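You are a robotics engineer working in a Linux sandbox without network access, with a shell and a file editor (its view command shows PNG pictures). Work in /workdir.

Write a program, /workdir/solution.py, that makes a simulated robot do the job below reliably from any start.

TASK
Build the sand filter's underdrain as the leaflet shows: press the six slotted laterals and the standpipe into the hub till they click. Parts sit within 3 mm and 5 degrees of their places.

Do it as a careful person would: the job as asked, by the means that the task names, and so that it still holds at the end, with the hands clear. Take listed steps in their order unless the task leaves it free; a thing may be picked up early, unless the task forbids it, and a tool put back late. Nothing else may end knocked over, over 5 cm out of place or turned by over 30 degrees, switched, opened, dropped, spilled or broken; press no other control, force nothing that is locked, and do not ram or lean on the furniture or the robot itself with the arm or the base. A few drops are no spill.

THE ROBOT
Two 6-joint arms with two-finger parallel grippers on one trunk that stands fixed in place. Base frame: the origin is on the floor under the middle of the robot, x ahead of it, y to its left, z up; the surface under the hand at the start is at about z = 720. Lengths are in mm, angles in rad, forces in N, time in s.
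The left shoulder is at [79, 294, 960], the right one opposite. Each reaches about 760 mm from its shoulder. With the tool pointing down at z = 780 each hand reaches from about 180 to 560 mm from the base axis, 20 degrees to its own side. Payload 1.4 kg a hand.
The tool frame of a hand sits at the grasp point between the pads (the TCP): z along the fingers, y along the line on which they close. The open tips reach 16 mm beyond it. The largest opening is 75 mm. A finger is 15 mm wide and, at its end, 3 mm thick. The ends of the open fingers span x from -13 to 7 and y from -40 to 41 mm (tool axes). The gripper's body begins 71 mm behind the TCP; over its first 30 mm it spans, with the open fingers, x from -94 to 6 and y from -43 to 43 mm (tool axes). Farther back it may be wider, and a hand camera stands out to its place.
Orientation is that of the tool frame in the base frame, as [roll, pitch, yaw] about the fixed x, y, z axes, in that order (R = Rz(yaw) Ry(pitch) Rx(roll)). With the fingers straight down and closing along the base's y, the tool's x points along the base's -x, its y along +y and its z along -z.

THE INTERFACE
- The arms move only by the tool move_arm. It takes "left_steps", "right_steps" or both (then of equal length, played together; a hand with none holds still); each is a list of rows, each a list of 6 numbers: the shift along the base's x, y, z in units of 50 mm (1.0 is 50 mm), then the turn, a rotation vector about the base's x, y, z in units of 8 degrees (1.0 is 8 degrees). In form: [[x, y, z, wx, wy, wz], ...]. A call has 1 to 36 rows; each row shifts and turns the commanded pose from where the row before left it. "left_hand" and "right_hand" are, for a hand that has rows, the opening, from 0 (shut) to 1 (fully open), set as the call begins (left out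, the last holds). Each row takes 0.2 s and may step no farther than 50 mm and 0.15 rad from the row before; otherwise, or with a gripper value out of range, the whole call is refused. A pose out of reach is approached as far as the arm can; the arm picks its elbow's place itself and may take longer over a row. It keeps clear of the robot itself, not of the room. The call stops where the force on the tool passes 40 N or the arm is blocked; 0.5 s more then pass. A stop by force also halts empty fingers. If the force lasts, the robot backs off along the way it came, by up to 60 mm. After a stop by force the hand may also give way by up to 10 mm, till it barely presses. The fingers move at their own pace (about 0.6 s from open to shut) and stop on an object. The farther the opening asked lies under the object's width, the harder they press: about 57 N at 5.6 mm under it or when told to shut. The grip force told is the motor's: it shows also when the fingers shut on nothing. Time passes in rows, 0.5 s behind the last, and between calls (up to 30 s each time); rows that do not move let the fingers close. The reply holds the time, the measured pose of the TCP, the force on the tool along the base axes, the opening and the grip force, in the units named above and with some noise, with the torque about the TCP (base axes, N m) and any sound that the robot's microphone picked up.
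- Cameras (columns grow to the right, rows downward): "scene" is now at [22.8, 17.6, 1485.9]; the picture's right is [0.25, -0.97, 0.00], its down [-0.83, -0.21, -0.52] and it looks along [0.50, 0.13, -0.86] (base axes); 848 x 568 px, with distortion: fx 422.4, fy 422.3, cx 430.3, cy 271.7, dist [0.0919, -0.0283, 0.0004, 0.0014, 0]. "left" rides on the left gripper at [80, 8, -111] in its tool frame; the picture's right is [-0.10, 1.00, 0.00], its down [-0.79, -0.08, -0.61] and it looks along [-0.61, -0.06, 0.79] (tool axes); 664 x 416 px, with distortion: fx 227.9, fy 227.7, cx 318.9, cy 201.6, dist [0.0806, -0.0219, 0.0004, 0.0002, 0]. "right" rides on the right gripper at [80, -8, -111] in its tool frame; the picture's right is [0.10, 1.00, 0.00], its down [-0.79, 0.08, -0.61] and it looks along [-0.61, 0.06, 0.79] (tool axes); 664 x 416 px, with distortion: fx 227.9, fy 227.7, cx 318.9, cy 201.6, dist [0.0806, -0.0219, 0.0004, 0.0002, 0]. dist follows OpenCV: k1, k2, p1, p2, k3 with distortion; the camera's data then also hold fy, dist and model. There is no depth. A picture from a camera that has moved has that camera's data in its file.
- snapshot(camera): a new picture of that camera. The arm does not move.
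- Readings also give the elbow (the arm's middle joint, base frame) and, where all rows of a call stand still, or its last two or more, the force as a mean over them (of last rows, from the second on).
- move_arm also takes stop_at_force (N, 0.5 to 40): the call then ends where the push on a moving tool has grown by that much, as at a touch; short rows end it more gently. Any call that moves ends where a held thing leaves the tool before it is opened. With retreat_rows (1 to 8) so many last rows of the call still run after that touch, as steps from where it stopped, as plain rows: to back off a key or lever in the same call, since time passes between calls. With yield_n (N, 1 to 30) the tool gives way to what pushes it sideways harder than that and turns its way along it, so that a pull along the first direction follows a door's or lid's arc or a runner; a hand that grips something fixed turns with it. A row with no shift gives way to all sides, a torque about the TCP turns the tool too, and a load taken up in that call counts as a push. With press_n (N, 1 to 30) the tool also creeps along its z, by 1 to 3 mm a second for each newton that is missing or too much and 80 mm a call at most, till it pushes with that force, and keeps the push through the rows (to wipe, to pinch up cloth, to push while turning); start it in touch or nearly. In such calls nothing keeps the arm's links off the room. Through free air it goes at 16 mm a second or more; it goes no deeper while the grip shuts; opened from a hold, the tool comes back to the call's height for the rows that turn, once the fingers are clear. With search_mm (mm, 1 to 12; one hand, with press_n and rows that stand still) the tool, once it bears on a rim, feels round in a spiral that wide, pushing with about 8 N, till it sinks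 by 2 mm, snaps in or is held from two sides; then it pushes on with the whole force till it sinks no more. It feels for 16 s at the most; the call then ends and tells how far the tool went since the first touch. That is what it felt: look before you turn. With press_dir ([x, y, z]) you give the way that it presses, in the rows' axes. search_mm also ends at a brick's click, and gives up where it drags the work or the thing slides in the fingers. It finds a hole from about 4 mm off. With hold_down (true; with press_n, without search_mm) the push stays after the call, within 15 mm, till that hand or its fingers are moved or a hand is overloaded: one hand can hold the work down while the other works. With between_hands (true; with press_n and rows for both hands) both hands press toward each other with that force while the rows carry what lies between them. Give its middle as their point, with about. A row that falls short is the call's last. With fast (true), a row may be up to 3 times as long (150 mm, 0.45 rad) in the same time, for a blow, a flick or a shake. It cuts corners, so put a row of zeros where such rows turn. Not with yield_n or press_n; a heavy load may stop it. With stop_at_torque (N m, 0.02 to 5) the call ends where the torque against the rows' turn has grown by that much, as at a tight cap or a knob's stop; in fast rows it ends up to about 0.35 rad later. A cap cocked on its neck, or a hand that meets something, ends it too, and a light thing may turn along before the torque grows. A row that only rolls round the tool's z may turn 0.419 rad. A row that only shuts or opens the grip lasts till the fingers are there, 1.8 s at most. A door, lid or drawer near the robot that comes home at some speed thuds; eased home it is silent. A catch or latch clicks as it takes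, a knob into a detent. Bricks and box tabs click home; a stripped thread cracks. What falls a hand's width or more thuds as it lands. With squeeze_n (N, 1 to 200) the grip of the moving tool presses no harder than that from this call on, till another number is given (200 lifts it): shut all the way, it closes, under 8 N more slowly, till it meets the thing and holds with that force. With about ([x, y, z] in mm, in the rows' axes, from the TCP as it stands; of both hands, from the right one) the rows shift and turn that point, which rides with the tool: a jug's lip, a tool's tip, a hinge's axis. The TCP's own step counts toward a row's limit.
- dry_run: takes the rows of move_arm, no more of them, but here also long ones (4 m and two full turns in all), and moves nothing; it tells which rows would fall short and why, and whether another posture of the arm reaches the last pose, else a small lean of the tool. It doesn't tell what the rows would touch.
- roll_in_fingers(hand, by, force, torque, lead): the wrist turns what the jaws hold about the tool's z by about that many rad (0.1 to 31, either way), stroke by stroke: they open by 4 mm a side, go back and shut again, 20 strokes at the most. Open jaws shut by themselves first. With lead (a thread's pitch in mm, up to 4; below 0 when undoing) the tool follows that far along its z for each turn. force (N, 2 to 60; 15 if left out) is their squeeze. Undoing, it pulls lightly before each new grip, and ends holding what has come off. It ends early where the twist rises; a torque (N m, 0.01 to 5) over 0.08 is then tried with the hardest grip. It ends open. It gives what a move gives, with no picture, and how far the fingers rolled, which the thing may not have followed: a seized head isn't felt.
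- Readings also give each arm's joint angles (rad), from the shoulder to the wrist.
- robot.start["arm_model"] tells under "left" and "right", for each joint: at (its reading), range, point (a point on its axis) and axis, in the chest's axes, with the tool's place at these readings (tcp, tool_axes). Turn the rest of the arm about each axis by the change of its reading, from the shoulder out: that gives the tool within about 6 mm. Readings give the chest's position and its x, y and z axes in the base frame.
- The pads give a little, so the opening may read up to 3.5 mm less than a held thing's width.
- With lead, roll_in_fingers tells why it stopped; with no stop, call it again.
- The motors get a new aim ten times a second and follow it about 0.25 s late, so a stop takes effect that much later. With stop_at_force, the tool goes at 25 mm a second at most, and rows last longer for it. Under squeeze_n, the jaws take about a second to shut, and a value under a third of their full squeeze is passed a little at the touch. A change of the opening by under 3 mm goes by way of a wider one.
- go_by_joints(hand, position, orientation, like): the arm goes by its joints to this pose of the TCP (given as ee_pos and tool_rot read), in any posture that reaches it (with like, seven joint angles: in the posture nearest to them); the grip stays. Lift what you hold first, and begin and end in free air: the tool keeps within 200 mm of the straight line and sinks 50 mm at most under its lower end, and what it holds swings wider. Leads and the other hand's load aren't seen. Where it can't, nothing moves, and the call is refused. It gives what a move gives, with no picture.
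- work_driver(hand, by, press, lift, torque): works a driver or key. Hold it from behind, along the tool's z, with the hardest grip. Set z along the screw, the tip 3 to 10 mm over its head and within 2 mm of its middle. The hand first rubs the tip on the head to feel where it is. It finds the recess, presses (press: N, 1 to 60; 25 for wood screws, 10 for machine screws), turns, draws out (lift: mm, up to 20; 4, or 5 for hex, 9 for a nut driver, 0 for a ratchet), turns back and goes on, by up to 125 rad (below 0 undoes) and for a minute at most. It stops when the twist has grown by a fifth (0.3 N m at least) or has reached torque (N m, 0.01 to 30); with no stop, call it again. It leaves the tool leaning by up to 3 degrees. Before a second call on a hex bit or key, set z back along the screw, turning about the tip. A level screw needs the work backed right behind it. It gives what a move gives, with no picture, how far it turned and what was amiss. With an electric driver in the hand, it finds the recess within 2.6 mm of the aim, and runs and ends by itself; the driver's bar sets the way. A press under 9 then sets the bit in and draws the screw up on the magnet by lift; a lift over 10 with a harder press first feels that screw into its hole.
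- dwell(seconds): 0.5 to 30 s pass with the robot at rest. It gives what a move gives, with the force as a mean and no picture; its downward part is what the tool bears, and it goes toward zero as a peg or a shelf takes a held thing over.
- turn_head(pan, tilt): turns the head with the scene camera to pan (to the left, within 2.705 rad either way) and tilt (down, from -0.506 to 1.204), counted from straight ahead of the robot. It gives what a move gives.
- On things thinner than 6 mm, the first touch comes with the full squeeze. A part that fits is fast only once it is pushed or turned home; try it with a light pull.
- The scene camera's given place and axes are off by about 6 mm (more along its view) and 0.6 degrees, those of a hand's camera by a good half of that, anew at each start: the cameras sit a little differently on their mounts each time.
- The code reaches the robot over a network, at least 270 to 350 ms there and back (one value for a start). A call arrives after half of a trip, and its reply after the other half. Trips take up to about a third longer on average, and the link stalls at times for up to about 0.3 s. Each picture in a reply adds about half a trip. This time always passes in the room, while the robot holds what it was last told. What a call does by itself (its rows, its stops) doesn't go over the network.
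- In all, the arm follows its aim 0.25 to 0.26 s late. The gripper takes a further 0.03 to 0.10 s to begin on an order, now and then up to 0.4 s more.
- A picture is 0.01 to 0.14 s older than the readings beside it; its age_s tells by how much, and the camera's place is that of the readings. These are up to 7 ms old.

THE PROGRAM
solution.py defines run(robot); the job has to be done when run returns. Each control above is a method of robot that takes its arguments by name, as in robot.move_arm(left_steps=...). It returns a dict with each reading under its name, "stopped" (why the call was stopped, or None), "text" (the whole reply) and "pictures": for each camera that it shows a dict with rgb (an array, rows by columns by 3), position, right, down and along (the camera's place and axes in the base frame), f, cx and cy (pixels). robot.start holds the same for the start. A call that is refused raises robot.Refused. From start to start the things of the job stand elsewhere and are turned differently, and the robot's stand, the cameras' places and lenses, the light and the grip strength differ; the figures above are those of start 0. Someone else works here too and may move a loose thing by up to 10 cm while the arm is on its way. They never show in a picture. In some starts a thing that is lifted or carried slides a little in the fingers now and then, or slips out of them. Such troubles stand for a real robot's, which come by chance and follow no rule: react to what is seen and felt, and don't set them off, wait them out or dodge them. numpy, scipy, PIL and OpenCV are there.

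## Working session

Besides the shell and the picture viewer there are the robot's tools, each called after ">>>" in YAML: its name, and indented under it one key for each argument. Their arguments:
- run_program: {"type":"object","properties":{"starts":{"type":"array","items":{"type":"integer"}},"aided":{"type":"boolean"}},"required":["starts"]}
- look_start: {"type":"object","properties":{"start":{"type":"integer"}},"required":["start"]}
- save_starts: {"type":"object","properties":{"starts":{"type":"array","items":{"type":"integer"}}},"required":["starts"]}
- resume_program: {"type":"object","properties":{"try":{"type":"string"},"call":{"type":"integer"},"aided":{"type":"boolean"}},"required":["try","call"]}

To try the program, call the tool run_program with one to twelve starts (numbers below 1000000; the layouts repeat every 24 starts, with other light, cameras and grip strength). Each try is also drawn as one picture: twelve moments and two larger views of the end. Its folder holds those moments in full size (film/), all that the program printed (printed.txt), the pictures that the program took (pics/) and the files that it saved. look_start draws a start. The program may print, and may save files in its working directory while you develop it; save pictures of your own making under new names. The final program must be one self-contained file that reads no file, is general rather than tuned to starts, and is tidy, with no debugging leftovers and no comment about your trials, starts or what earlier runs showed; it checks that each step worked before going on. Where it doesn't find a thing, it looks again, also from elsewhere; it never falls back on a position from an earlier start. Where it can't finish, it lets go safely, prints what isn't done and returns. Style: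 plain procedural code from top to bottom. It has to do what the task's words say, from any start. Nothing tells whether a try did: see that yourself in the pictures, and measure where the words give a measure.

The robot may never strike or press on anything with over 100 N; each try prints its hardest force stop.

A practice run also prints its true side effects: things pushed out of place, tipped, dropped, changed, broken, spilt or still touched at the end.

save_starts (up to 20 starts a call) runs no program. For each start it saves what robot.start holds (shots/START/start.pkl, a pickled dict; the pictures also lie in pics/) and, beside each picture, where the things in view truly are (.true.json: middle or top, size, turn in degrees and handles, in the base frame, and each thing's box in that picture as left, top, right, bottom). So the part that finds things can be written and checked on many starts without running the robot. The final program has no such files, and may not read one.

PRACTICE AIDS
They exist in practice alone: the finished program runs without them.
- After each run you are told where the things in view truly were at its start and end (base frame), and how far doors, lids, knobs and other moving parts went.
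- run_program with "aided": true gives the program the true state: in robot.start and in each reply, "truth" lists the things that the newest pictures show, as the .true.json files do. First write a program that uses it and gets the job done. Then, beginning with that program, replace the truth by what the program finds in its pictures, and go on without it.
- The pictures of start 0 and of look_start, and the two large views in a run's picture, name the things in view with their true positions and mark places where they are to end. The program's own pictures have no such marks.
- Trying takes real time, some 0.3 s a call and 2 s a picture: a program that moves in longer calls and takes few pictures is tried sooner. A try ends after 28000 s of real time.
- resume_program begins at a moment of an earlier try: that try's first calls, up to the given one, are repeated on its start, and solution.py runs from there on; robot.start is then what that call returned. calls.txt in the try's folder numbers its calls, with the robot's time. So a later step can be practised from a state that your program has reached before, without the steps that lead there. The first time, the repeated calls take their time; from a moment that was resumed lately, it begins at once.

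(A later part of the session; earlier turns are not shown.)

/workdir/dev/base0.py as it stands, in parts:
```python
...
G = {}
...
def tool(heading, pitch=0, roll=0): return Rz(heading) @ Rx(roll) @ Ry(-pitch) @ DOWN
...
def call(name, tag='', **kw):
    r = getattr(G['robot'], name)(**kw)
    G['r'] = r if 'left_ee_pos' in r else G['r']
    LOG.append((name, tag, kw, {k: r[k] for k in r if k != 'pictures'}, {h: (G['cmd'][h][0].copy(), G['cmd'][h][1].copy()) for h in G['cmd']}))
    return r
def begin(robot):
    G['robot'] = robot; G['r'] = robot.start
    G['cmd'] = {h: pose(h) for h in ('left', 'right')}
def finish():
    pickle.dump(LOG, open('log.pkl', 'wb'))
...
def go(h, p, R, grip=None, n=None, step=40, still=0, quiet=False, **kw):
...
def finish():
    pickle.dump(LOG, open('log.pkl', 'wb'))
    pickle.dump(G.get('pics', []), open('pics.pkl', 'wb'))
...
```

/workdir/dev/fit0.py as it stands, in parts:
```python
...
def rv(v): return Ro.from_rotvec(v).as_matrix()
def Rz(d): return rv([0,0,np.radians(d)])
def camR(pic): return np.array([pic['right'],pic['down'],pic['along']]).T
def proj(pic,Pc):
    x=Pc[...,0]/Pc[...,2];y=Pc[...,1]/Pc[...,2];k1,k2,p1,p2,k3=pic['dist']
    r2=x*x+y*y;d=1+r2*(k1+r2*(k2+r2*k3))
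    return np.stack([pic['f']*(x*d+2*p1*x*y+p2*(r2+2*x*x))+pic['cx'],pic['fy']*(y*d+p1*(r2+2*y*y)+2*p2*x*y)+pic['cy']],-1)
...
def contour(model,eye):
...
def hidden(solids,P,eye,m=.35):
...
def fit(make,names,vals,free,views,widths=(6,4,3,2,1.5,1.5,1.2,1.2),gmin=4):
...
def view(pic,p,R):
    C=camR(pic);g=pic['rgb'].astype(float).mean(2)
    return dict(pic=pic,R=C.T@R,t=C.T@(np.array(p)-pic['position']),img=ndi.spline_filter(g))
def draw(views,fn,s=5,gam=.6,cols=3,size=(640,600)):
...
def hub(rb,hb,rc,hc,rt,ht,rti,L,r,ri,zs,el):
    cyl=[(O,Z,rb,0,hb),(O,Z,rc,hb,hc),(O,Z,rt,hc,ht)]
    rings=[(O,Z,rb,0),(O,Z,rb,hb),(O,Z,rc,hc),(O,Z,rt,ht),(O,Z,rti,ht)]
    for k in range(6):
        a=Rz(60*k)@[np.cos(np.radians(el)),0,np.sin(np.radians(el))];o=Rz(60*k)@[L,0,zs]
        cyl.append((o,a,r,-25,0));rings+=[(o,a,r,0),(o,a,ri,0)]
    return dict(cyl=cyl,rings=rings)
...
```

View /tmp/a.png

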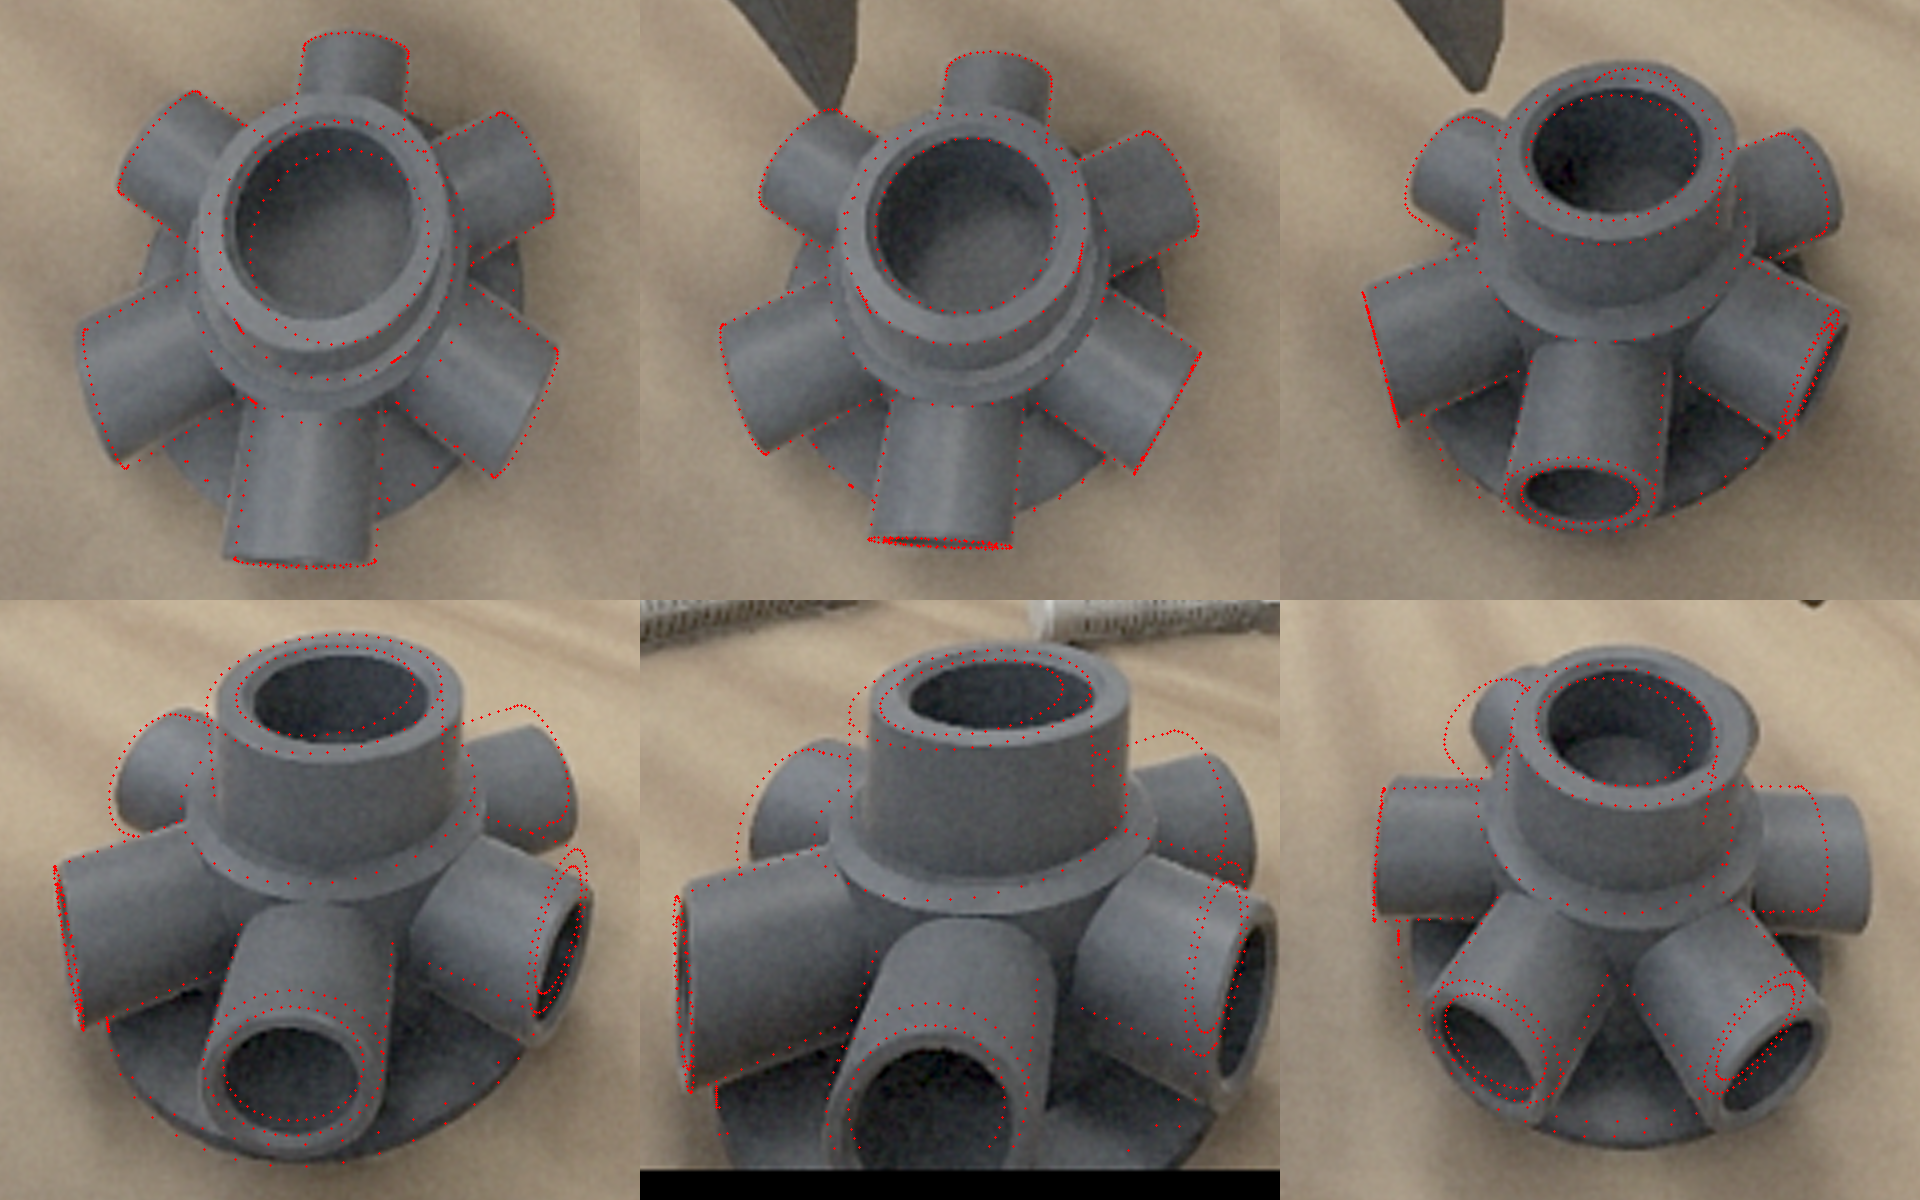

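```bash
cd /workdir/dev && cat >> fit0.py <<'EOF'

def pierced(solids,P,eye):
    D=P-eye;D/=np.linalg.norm(D,axis=1)[:,None]
    return hidden(solids,P+D*400,eye,0)
def silfit(v,M,mask,its=25):
    sd=ndi.distance_transform_edt(~mask)-ndi.distance_transform_edt(mask);sd=sd-.5*np.sign(sd)
    sd=ndi.gaussian_filter(sd,.7)
    for it in range(its):
        eye=-v['R'].T@v['t'];P,T,K=contour(M,eye);N=np.cross(T,P-eye);N/=np.linalg.norm(N,axis=1)[:,None]
        S=M['cyl']+M.get('solid',[])
        a=pierced(S,P+.5*N,eye);b=pierced(S,P-.5*N,eye);P=P[a!=b]
        def res(x):
            uv=proj(v['pic'],P@(rv(x[:3]/50)@v['R']).T+v['t']+x[3:])
            return ndi.map_coordinates(sd,[uv[:,1],uv[:,0]],order=1,mode='nearest'),uv
        r,uv=res(np.zeros(6));J=np.array([(res(1e-2*e)[0]-r)/1e-2 for e in np.eye(6)]).T
        W=(uv[:,1]>2)/(1+(r/max(1.5,12-it))**2)
        x=-np.linalg.solve(J.T@(J*W[:,None])+np.diag([30,30,30,1,1,1])*(1 if it<10 else .1),J.T@(W*r))
        v['R']=rv(x[:3]/50)@v['R'];v['t']=v['t']+x[3:]
    return np.median(abs(r))
EOF
cat > fit2.py <<'EOF'
from fit0 import *
pics=pickle.load(open('../runs/004_start22/pics.pkl','rb'))[1:]
names='rb hb rc hc rt ht rti L r ri zs el'.split();vals=[43.5,4,28,38,22,58,16.4,48,12.9,10,24.4,0]
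views=[view(p[2],[393,14,720],Rz(38)) for p in pics[:11]]
ms=[]
for i,v in enumerate(views):
    D=rv([np.radians(-10 if i==0 else -1.5),np.radians(5.3),0]);v['R']=D@v['R'];v['t']=D@v['t']
    f=cv2.GaussianBlur(v['pic']['rgb'].astype('float32'),(0,0),.8);c=(f[...,0]-f[...,2])/(f.sum(2)+20)
    m=(c<.07)&(f.mean(2)<100);ms.append(m)
    print(silfit(v,hub(*vals),m),end=' ')
views=[views[i] for i in (0,1,2,3,4,5,6,7,8,9)]
fit(hub,names,vals,[],views,widths=(2,))
vals=fit(hub,names,vals,[n for n in names if n!='ht'],views,widths=(2,2,1.5,1.5,1.2,1.2))
draw([views[i] for i in(0,1,3,4,5,8)],'/tmp/a.png',s=4)
for v in views:
    C=camR(v['pic']);eye=np.array([393,14,720])+Rz(38)@(-v['R'].T@v['t']);Ct=Rz(38)@v['R'].T
    print(eye-v['pic']['position'],np.degrees(Ro.from_matrix(Ct@C.T).as_rotvec()),np.linalg.norm(v['t']))
pickle.dump((views,vals),open('/tmp/hubviews.pkl','wb'))
EOF
time python3 fit2.py
```

```text
0.3749713958272817 0.5395478974589649 0.44944548334988754 0.4690661176918346 0.7428456501904341 0.6413048437681272 0.6338485105608651 0.8621321436627435 0.5091879095285335 0.3850901178530967 0.3474944806777161 median 0.34009475559836483 3239 {'rb': 43.5, 'hb': 4.0, 'rc': 28.0, 'hc': 38.0, 'rt': 22.0, 'ht': 58.0, 'rti': 16.4, 'L': 48.0, 'r': 12.9, 'ri': 10.0, 'zs': 24.4, 'el': 0.0}
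median 0.1486176911260143 3199 {'rb': 43.63, 'hb': 3.03, 'rc': 28.37, 'hc': 37.23, 'rt': 22.54, 'ht': 58.0, 'rti': 16.32, 'L': 48.73, 'r': 13.16, 'ri': 10.16, 'zs': 23.88, 'el': -0.34}
[ -2.78  -8.4  -16.78] [-8.69  3.24  0.95] 243.36585270197676
[ 7.74 -0.12 -3.2 ] [-4.6  -1.23  1.7 ] 232.18177749708988
[10.25  1.32 -2.65] [-4.53 -1.33  1.7 ] 244.44201621237127
[ 8.99  0.48 -3.31] [-5.11 -1.    0.13] 227.63020891935494
[ 9.59  0.02 -4.12] [-4.73 -0.68 -1.18] 215.365862583364
[10.49 -0.61 -4.16] [-4.28 -0.11 -1.78] 206.03967670901636
[ 8.44  2.19 -3.4 ] [-4.2  -0.02 -1.79] 206.0485824918669
[ 8.63  0.41 -5.12] [-3.14 -0.19 -0.98] 208.27130517446142
[ 8.61  1.89 -0.15] [-4.65 -1.02 -0.38] 231.17356584565135
[10.11  4.37  0.5 ] [-4.54 -1.58  1.58] 252.80150205879696
real	0m30.293s
user	0m28.955s
sys	0m0.306s
```

View /tmp/a.png

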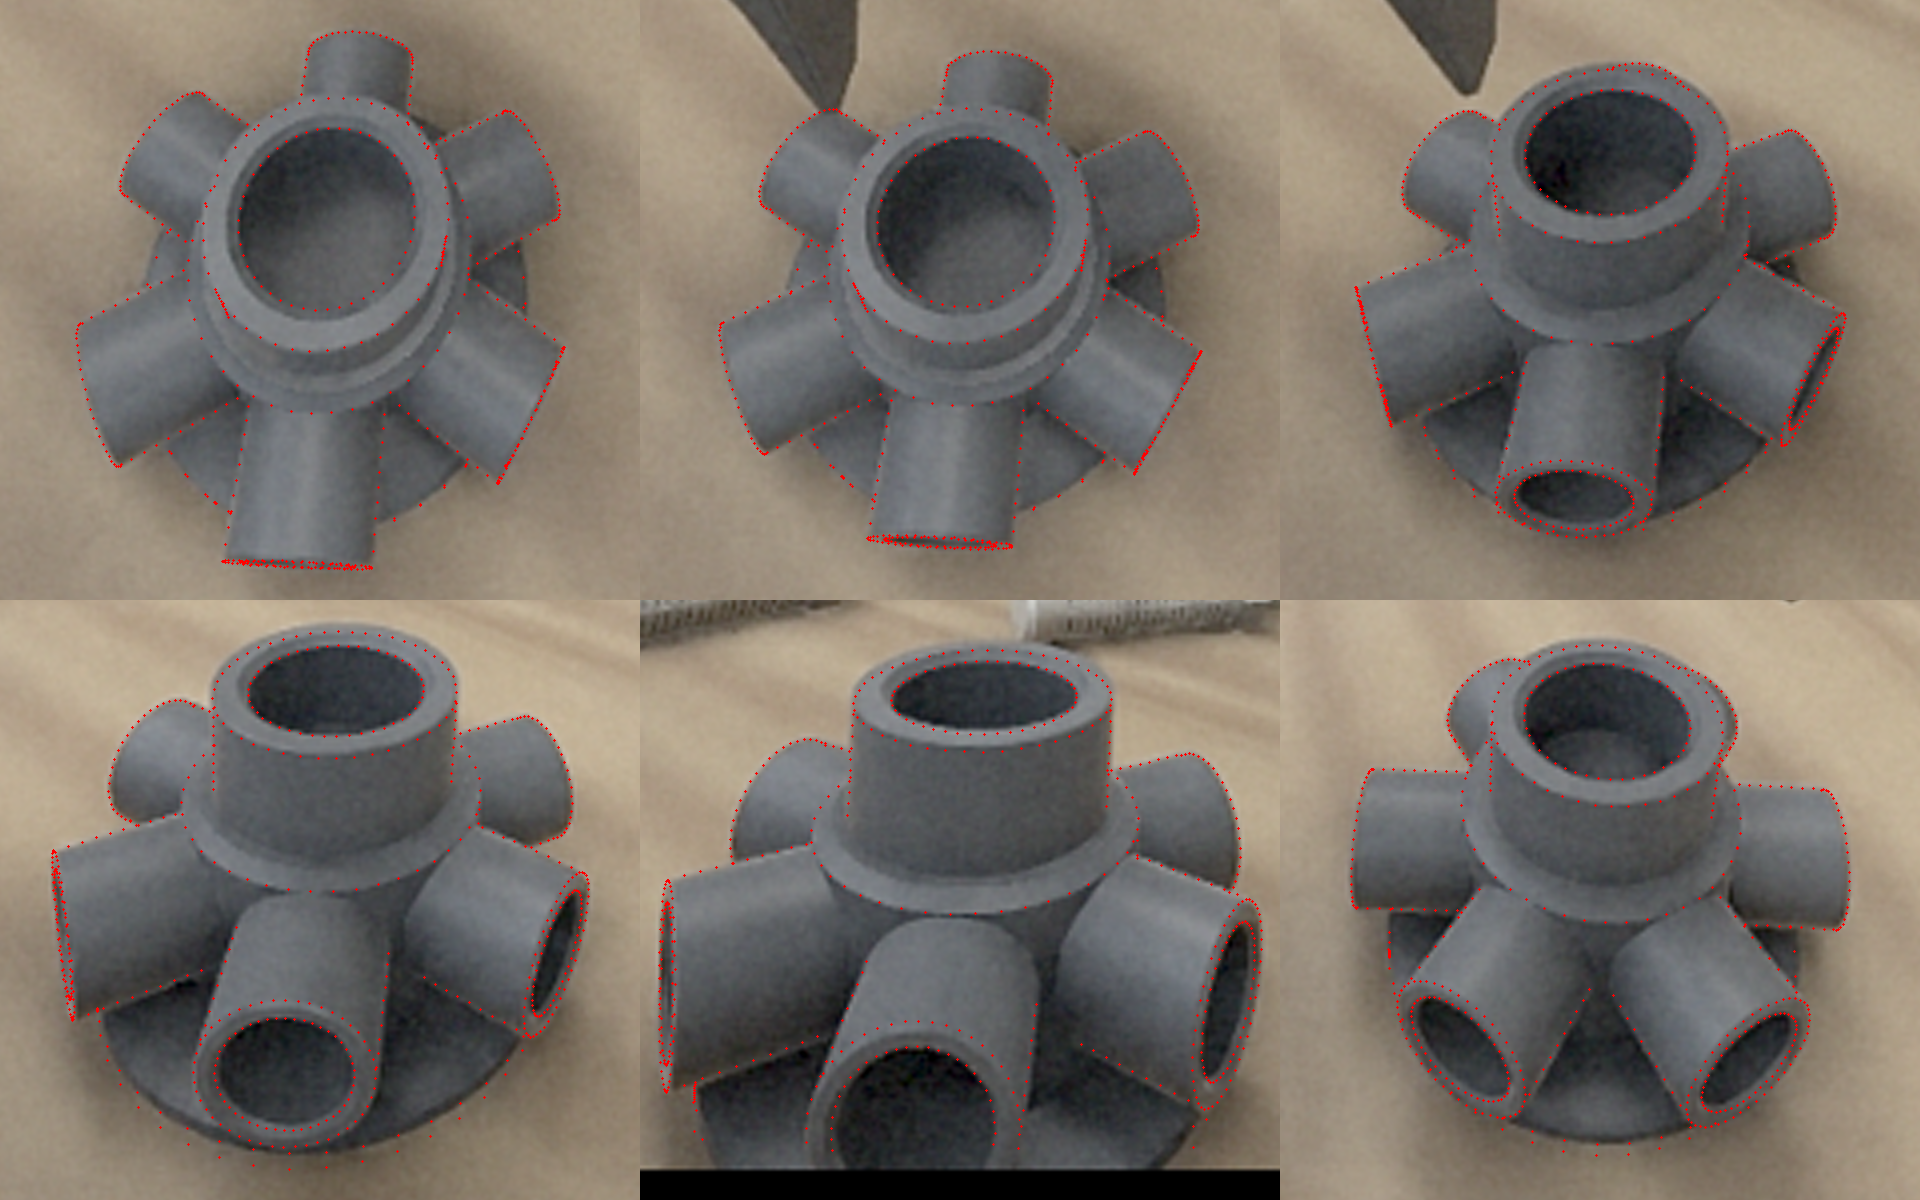

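```bash
cd /workdir/dev && cat >> fit0.py <<'EOF'

def hub2(rb,hb,rc,hc,rt,ht,rti,hti,rtm,L,r,ri,di,zs):
    cyl=[(O,Z,rb,0,hb),(O,Z,rc,hb,hc),(O,Z,rt,hc,ht)]
    rings=[(O,Z,rb,hb),(O,Z,rc,hc),(O,Z,rt,ht),(O,Z,rti,ht+.01)]
    for k in range(6):
        a=Rz(60*k)@X;o=Rz(60*k)@[L,0,zs]
        cyl.append((o,a,r,-25,0));rings+=[(o,a,r,0),(o,a,ri,-di)]
    rings[3]=(O,Z,rti,ht-hti)
    M=dict(cyl=cyl,rings=rings)
    return M
def lateral(r0,c0,rcap,lcap,rbody,h0,h1,af,rs,c1,r1,ln):
    cyl=[(O,X,rcap,c0,lcap),(O,X,rbody,lcap,h0),(O,X,rs,h1,ln-c1)]
    rings=[(O,X,r0,0),(O,X,rcap,c0),(O,X,rcap,lcap),(O,X,rs,ln-c1),(O,X,r1,ln)]
    c=[af/np.cos(np.pi/6)*np.array([0,np.cos(k*np.pi/3),np.sin(k*np.pi/3)]) for k in range(7)]
    lines=[]
    for k in range(6): lines+=[(c[k]+X*h0,c[k]+X*h1),(c[k]+X*h0,c[k+1]+X*h0),(c[k]+X*h1,c[k+1]+X*h1)]
    return dict(cyl=cyl,rings=rings,lines=lines,solid=[(O,X,af+.3,h0,h1),(O,X,r0+.5,0,c0+1),(O,X,r1+.3,ln-c1-1,ln)])
def pipe(r,ls,rs,b0,b1,ln,c1,r1):
    return dict(cyl=[(O,X,r,0,ln-ls),(O,X,rs,ln-ls,ln-c1)],rings=[(O,X,r,0),(O,X,r,b0),(O,X,r,b1),(O,X,r,ln-ls),(O,X,rs,ln-c1),(O,X,r1,ln)],solid=[(O,X,r1+.3,ln-c1-1,ln)])
EOF
cat > fit3.py <<'EOF'
from fit0 import *
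import fit0
pics=pickle.load(open('../runs/004_start22/pics.pkl','rb'))[1:]
names='r0 c0 rcap lcap rbody h0 h1 af rs c1 r1 ln'.split();vals=[11,3,14,12,12.3,92,104,14,10,2,8,120]
L=[((372,-248),-23),((447,-341),-11),((478,-445),-1)]
views=[]
for i,j in [(11,0),(13,0),(13,1),(14,0),(15,0),(15,1),(15,2),(12,1)]:
    R=Rz(L[j][1]);v=view(pics[i][2],np.array([*L[j][0],734])-60*R[:,0],R)
    D=rv([np.radians(-1.5),np.radians(4.5),0]);v['R']=D@v['R'];v['t']=D@v['t']
    f=cv2.GaussianBlur(v['pic']['rgb'].astype('float32'),(0,0),.8);c=(f[...,0]-f[...,2])/(f.sum(2)+20)
    m=ndi.binary_fill_holes(ndi.binary_closing((c<.085)&(f.mean(2)>75),iterations=2))
    print(silfit(v,lateral(*vals),m),end=' ');views.append(v)
fit(lateral,names,vals,[],views,widths=(2,))
vals=fit(lateral,names,vals,[n for n in names if n!='ln'],views,widths=(2,2,1.5,1.5,1.2,1.2))
draw([views[i] for i in(0,1,2,3,4,5)],'/tmp/a.png',s=3.3,gam=1)
for v in views: print(np.linalg.norm(v['t']),(camR(v['pic'])@v['R'])[:,2])
names='r ls rs b0 b1 ln c1 r1'.split();vals=[20,20,16,15,27,199,2,14]
views=[]
for i in (16,17,18):
    R=Rz(106);v=view(pics[i][2],np.array([592,-306,748])-99.5*R[:,0],R)
    D=rv([np.radians(-1.5),np.radians(4.5),0]);v['R']=D@v['R'];v['t']=D@v['t']
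    f=cv2.GaussianBlur(v['pic']['rgb'].astype('float32'),(0,0),.8);c=(f[...,0]-f[...,2])/(f.sum(2)+20)
    m=ndi.binary_fill_holes(ndi.binary_closing((c<.01)&(f.mean(2)>60),iterations=2))
    print(silfit(v,pipe(*vals),m),end=' ');views.append(v)
vals=fit(pipe,names,vals,[n for n in names if n!='r'],views,widths=(4,4,3,2,2,1.5,1.5,1.2,1.2))
draw(views,'/tmp/b.png',s=3.3,gam=1,cols=1,size=(1300,450))
EOF
time python3 fit3.py
```

```text
0.46991525100180453 0.37713575613468386 0.26910516798688805 0.5801821252900914 0.34054884622353954 0.2047558619760626 0.30019513502511563 0.24099035396701096 median 0.2519996570112708 1198 {'r0': 11.0, 'c0': 3.0, 'rcap': 14.0, 'lcap': 12.0, 'rbody': 12.3, 'h0': 92.0, 'h1': 104.0, 'af': 14.0, 'rs': 10.0, 'c1': 2.0, 'r1': 8.0, 'ln': 120.0}
median 0.10122117342378728 1458 {'r0': 11.72, 'c0': 3.13, 'rcap': 14.51, 'lcap': 11.21, 'rbody': 12.97, 'h0': 93.52, 'h1': 105.8, 'af': 14.31, 'rs': 9.97, 'c1': 0.15, 'r1': 9.84, 'ln': 120.0}
206.7558217902204 [-0.06 -0.06  1.  ]
224.33187337687627 [-0.03 -0.09  1.  ]
214.38409432276123 [-0.03 -0.08  1.  ]
201.2601482221978 [-0.04 -0.08  1.  ]
187.63339851759196 [-0.09 -0.05  0.99]
193.80248841925084 [-0.05 -0.07  1.  ]
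249.61096333531862 [-0.05 -0.05  1.  ]
245.1669067644808 [-0.06 -0.09  0.99]
0.6603608420928369 1.132088003357723 1.6624915085390894 median 0.10697574939647367 248 {'r': 20.0, 'ls': 21.56, 'rs': 16.76, 'b0': 12.3, 'b1': 29.91, 'ln': 194.27, 'c1': 1.22, 'r1': 14.24}
real	0m12.569s
user	0m13.493s
sys	0m0.125s
```

View /tmp/a.png

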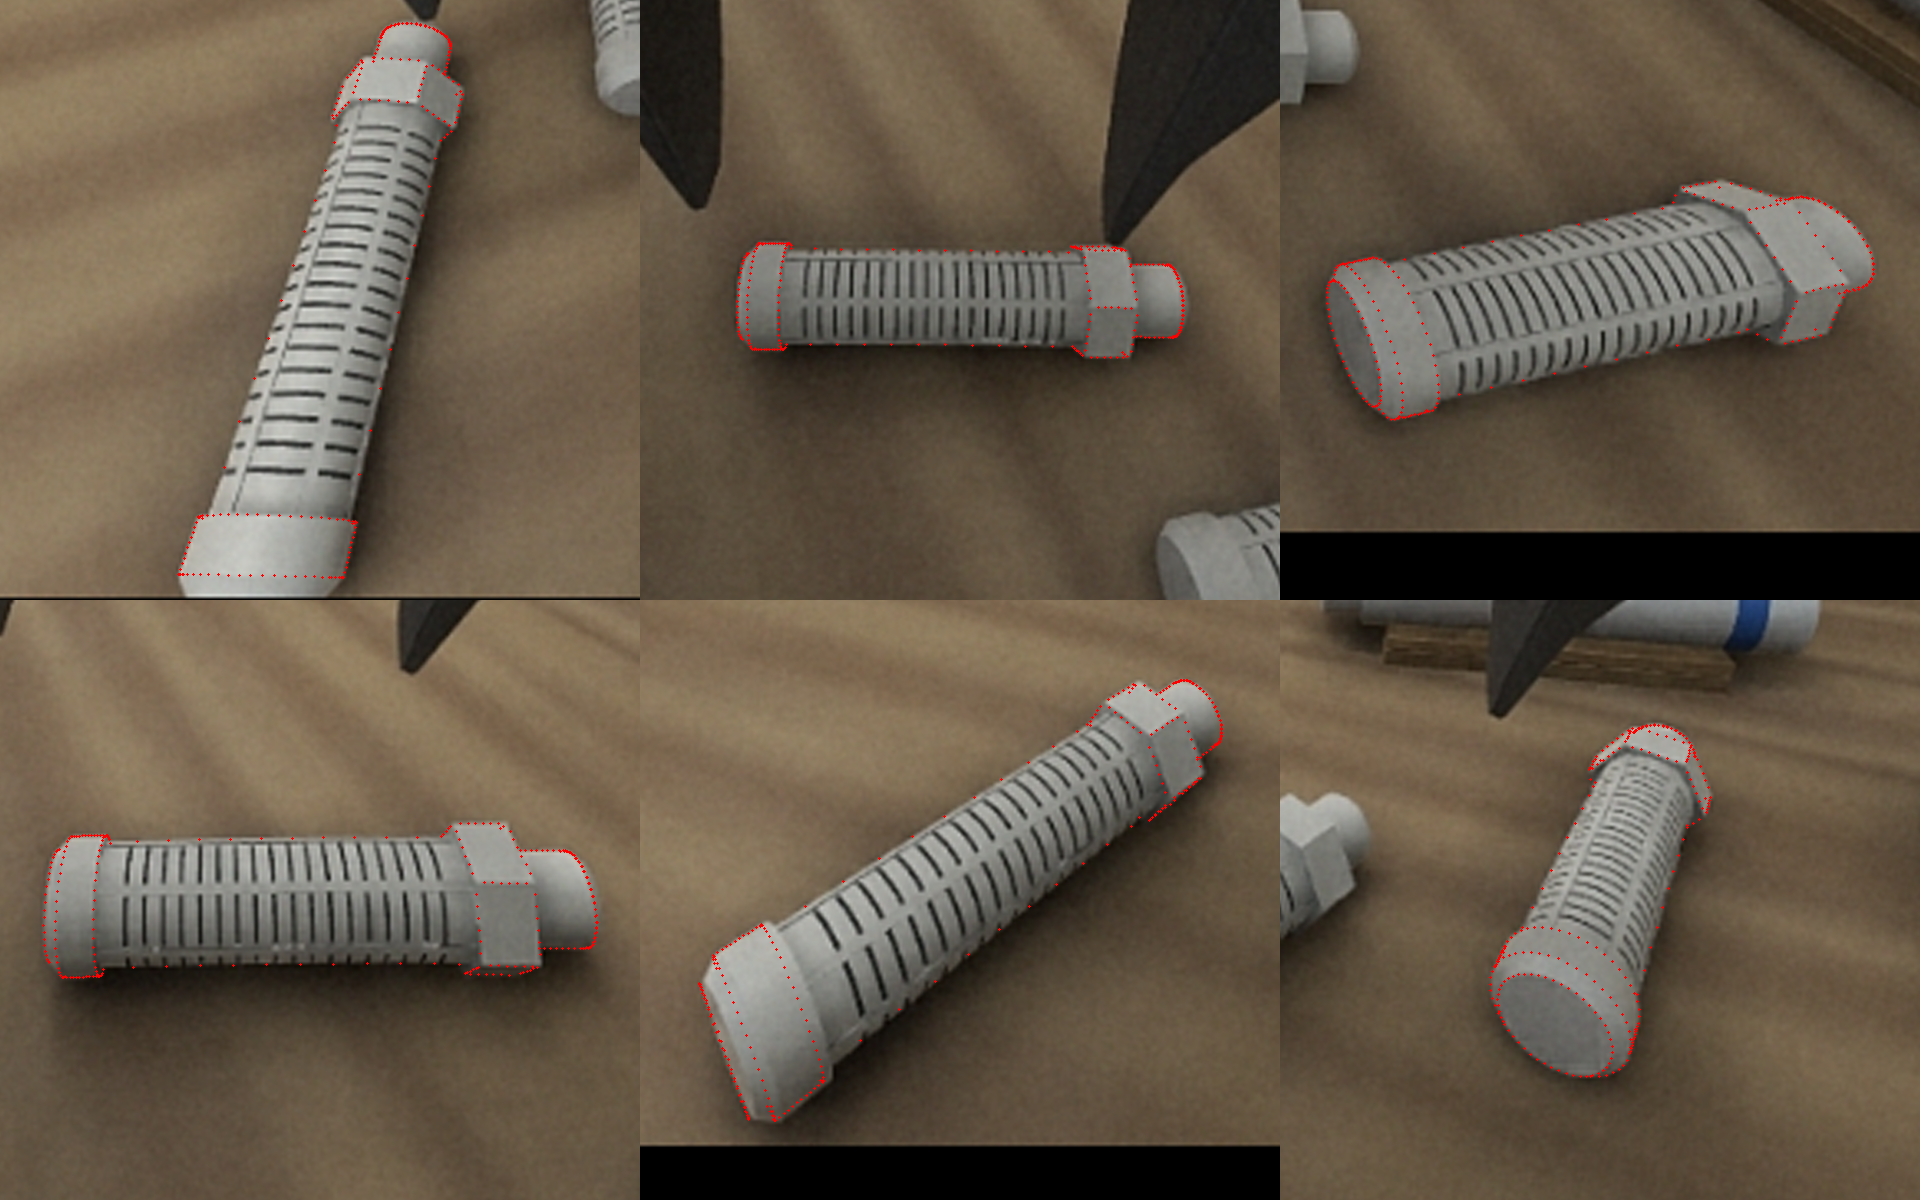

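View /tmp/b.png

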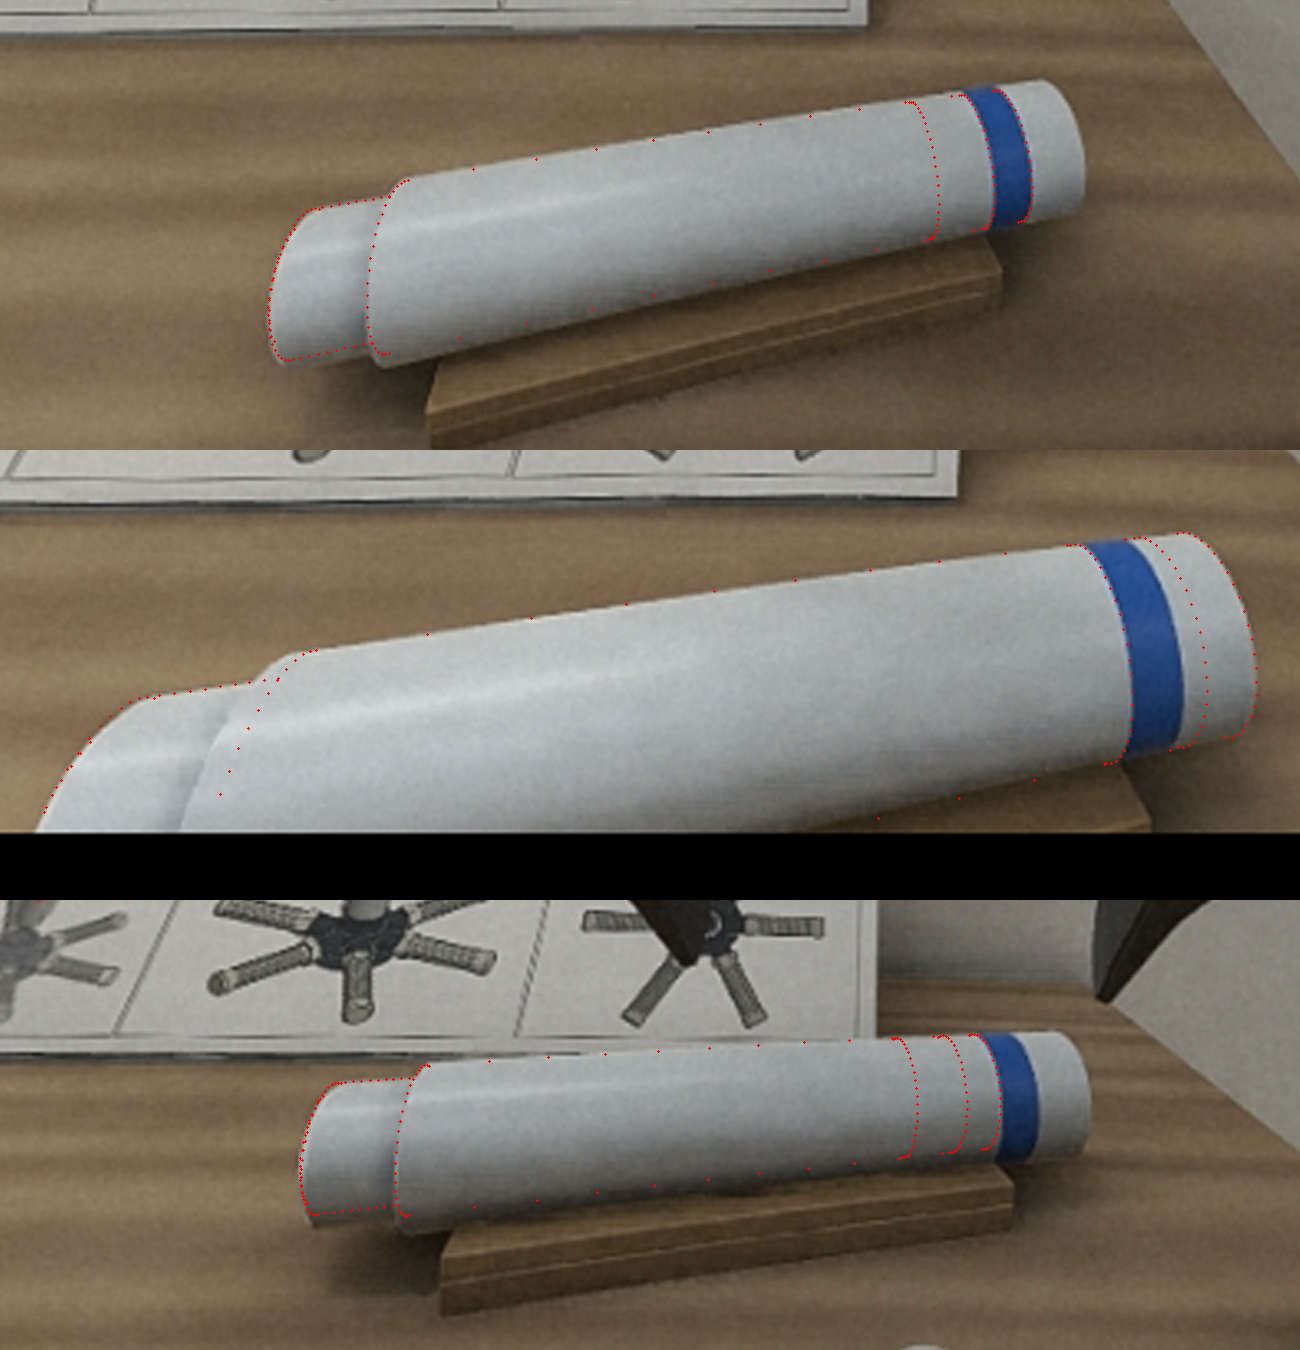

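```bash
cd /workdir && cat > dev/kin.py <<'EOF'
SIDE = {'left': 1.0, 'right': -1.0}
def rx(a): return np.array([[1, 0, 0], [0, np.cos(a), -np.sin(a)], [0, np.sin(a), np.cos(a)]])
def ry(a): return np.array([[np.cos(a), 0, np.sin(a)], [0, 1, 0], [-np.sin(a), 0, np.cos(a)]])
def rz(a): return np.array([[np.cos(a), -np.sin(a), 0], [np.sin(a), np.cos(a), 0], [0, 0, 1]])
def fk(h, q):
    A = rz(q[0]); B = A @ ry(q[1]); C = B @ ry(q[2]); D = C @ ry(q[3]); R = D @ rx(q[4]) @ rz(q[5])
    p = np.array([60, 300 * SIDE[h], 960]) + A[:, 0] * 20 + B[:, 2] * 264 + C @ [-60, 0, 245] + D[:, 2] * 74 + R @ [44, 0, 166.3]
    return p, R
def ik(h, p, R):
    w = p - R @ [44, 0, 166.3] - [60, 300 * SIDE[h], 960]
    a = np.arctan2(w[1], w[0]); M = rz(-a) @ R
    th = np.arctan2(M[0, 2], M[2, 2]) % (2 * np.pi); b = -np.arcsin(np.clip(M[1, 2], -1, 1)); c = np.arctan2(M[1, 0], M[1, 1])
    x = np.hypot(w[0], w[1]) - 20 - 74 * np.sin(th); z = w[2] - 74 * np.cos(th)
    f = np.hypot(60, 245); k = (x * x + z * z - 264 ** 2 - f * f) / (2 * 264 * f)
    e = np.arccos(np.clip(k, -1, 1))
    q1 = np.arctan2(x, z) - np.arctan2(f * np.sin(e), 264 + f * np.cos(e)); q2 = e + np.arctan2(60, 245)
    return np.array([a, q1, q2, th - q1 - q2, b, c])
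def joints(h, r):
    j = r[h + '_joint angles']; s = -SIDE[h]
    return np.array([s * j[0], j[1], j[3], j[4], s * (j[5] - np.pi / 2), s * j[6]])
def jac(h, q):
    p, R = fk(h, q); J = np.zeros((6, 6))
    for i in range(6):
        p2, R2 = fk(h, q + 1e-5 * np.eye(6)[i]); J[:3, i] = (p2 - p) / 1e-5; J[3:, i] = Ro.from_matrix(R2 @ R.T).as_rotvec() / 1e-5
    return J
EOF
cat > dev/e2.py <<'EOF'
def run(robot):
    begin(robot)
    rng = np.random.default_rng(0)
    for h in ('right', 'left'):
        p = np.array([400, 150 * SIDE[h], 850.]); R = tool(-90 * SIDE[h], 25)
        r = call('go_by_joints', hand=h, position=list(p), orientation=list(Ro.from_matrix(R).as_euler('xyz')))
        G['cmd'][h] = (p, R)
        q0 = ik(h, p, R)
        print(r['text'][-300:], q0, joints(h, r) - q0)
        r = call('dwell', seconds=2)
        seq = [s * 0.008 for s in list(range(1, 9)) + list(range(7, -9, -1)) + list(range(-7, 1))] if h == 'right' else []
        sg = np.array([1, 1, -1, 1, 1, 1]) * np.array([.5, .7, .7, 1.5, 1.5, 1.5])
        for s in seq:
            go(h, *fk(h, q0 + s * sg), quiet=True)
        for i in range(25):
            go(h, *fk(h, q0 + rng.normal(size=6) * [.03, .03, .04, .08, .08, .08]), quiet=True, n=3)
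            if i % 3 == 0: call('dwell', seconds=1)
        go(h, np.array([350, 300 * SIDE[h], 900.]), tool(0, 0))
    finish()
EOF
cat dev/base0.py dev/kin.py dev/e2.py > solution.py
```

```text
(no output)
```

>>> run_program:
  starts: [22]

```text
start 22: the program ran to its end; ended at 154 s after 106 calls; force stops 0; side effects: none; picture: runs/005_start22/film.png
truly, at the start (base frame, mm): filter hub middle [393.0, 14.0, 749.0], turned 38.0 degrees; slotted lateral middle [492.0, 326.0, 734.0], turned -119.0 degrees; slotted lateral middle [470.0, 239.0, 734.0], turned -96.0 degrees; slotted lateral middle [583.0, 110.0, 734.0], turned -119.0 degrees; slotted lateral middle [372.0, -248.0, 734.0], turned -113.0 degrees; slotted lateral middle [447.0, -341.0, 734.0], turned -101.0 degrees; slotted lateral middle [478.0, -445.0, 734.0], turned -91.0 degrees; standpipe middle [592.0, -306.0, 748.0], turned 16.0 degrees; hose cuff middle [435.0, 560.0, 748.0], turned -90.0 degrees; hinge pin middle [333.0, 576.0, 730.0], turned -90.0 degrees; vacuum head wheel middle [556.0, 500.0, 748.0], turned -90.0 degrees; vacuum head wheel middle [554.0, 560.0, 748.0], turned -90.0 degrees; vacuum head wheel middle [556.0, 620.0, 748.0], turned -90.0 degrees; wheel rest middle [555.0, 590.0, 725.0], turned -90.0 degrees; vacuum head wheel middle [556.0, 680.0, 748.0], turned -90.0 degrees; pipe rest middle [594.0, -306.0, 727.0], turned -74.0 degrees
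truly, at the end (base frame, mm): filter hub middle [393.0, 14.0, 749.0], turned 38.0 degrees; slotted lateral middle [492.0, 326.0, 734.0], turned -119.0 degrees; slotted lateral middle [470.0, 239.0, 734.0], turned -96.0 degrees; slotted lateral middle [583.0, 110.0, 734.0], turned -119.0 degrees; slotted lateral middle [372.0, -248.0, 734.0], turned -113.0 degrees; slotted lateral middle [447.0, -341.0, 734.0], turned -101.0 degrees; slotted lateral middle [478.0, -445.0, 734.0], turned -91.0 degrees; standpipe middle [592.0, -306.0, 748.0], turned 16.0 degrees; pipe rest middle [594.0, -306.0, 727.0], turned -74.0 degrees; hinge pin middle [333.0, 576.0, 730.0], turned -90.0 degrees; hose cuff middle [435.0, 560.0, 748.0], turned -90.0 degrees; vacuum head wheel middle [556.0, 500.0, 748.0], turned -90.0 degrees; vacuum head wheel middle [554.0, 560.0, 748.0], turned -90.0 degrees; wheel rest middle [555.0, 590.0, 725.0], turned -90.0 degrees; vacuum head wheel middle [556.0, 620.0, 748.0], turned -90.0 degrees
 [-0.11, 0.06, 0.0]
right_opening: 75.0
right_gripper_force: 0.0
right_joint angles: [0.333, 0.389, 0.0, 1.852, 0.764, 1.192, -1.121]
right_elbow: [172.9, -260.8, 1203.9]
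chest position: [-0.1, 0.1, 960.0]
chest axes: [[1.0, 0.0, 0.0], [0.0, 1.0, 0.0], [0.0, 0.0, 1.0]]
head pan, tilt: [-0.094, 1.03] [ 0.34  0.4   1.87  0.72 -0.41 -1.2 ] [-0.01 -0.01 -0.02  0.04  0.03  0.08]
right cmd [ 350. -300.  900.] err [-2.9  3.  -6.6] rot [1.   0.53 1.86] F [-2.6, 0.0, -2.0] open 75.0 None t 93.5
, -0.08, 0.06]
right_opening: 75.0
right_gripper_force: 0.1
right_joint angles: [0.005, 0.286, 0.0, 1.848, 1.021, 1.56, -0.01]
right_elbow: [154.0, -300.0, 1212.9]
chest position: [-0.1, 0.1, 960.0]
chest axes: [[1.0, -0.0001, 0.0], [0.0001, 1.0, 0.0], [0.0, 0.0, 1.0]]
head pan, tilt: [-0.094, 1.03] [-0.34  0.4   1.87  0.72  0.41  1.2 ] [-0.01  0.03 -0.01  0.04 -0.03 -0.05]
left cmd [350. 300. 900.] err [ -3.5  -2.4 -11. ] rot [-1.09  1.57 -2.2 ] F [-0.3, -1.1, -3.0] open 75.0 None t 154.3
```

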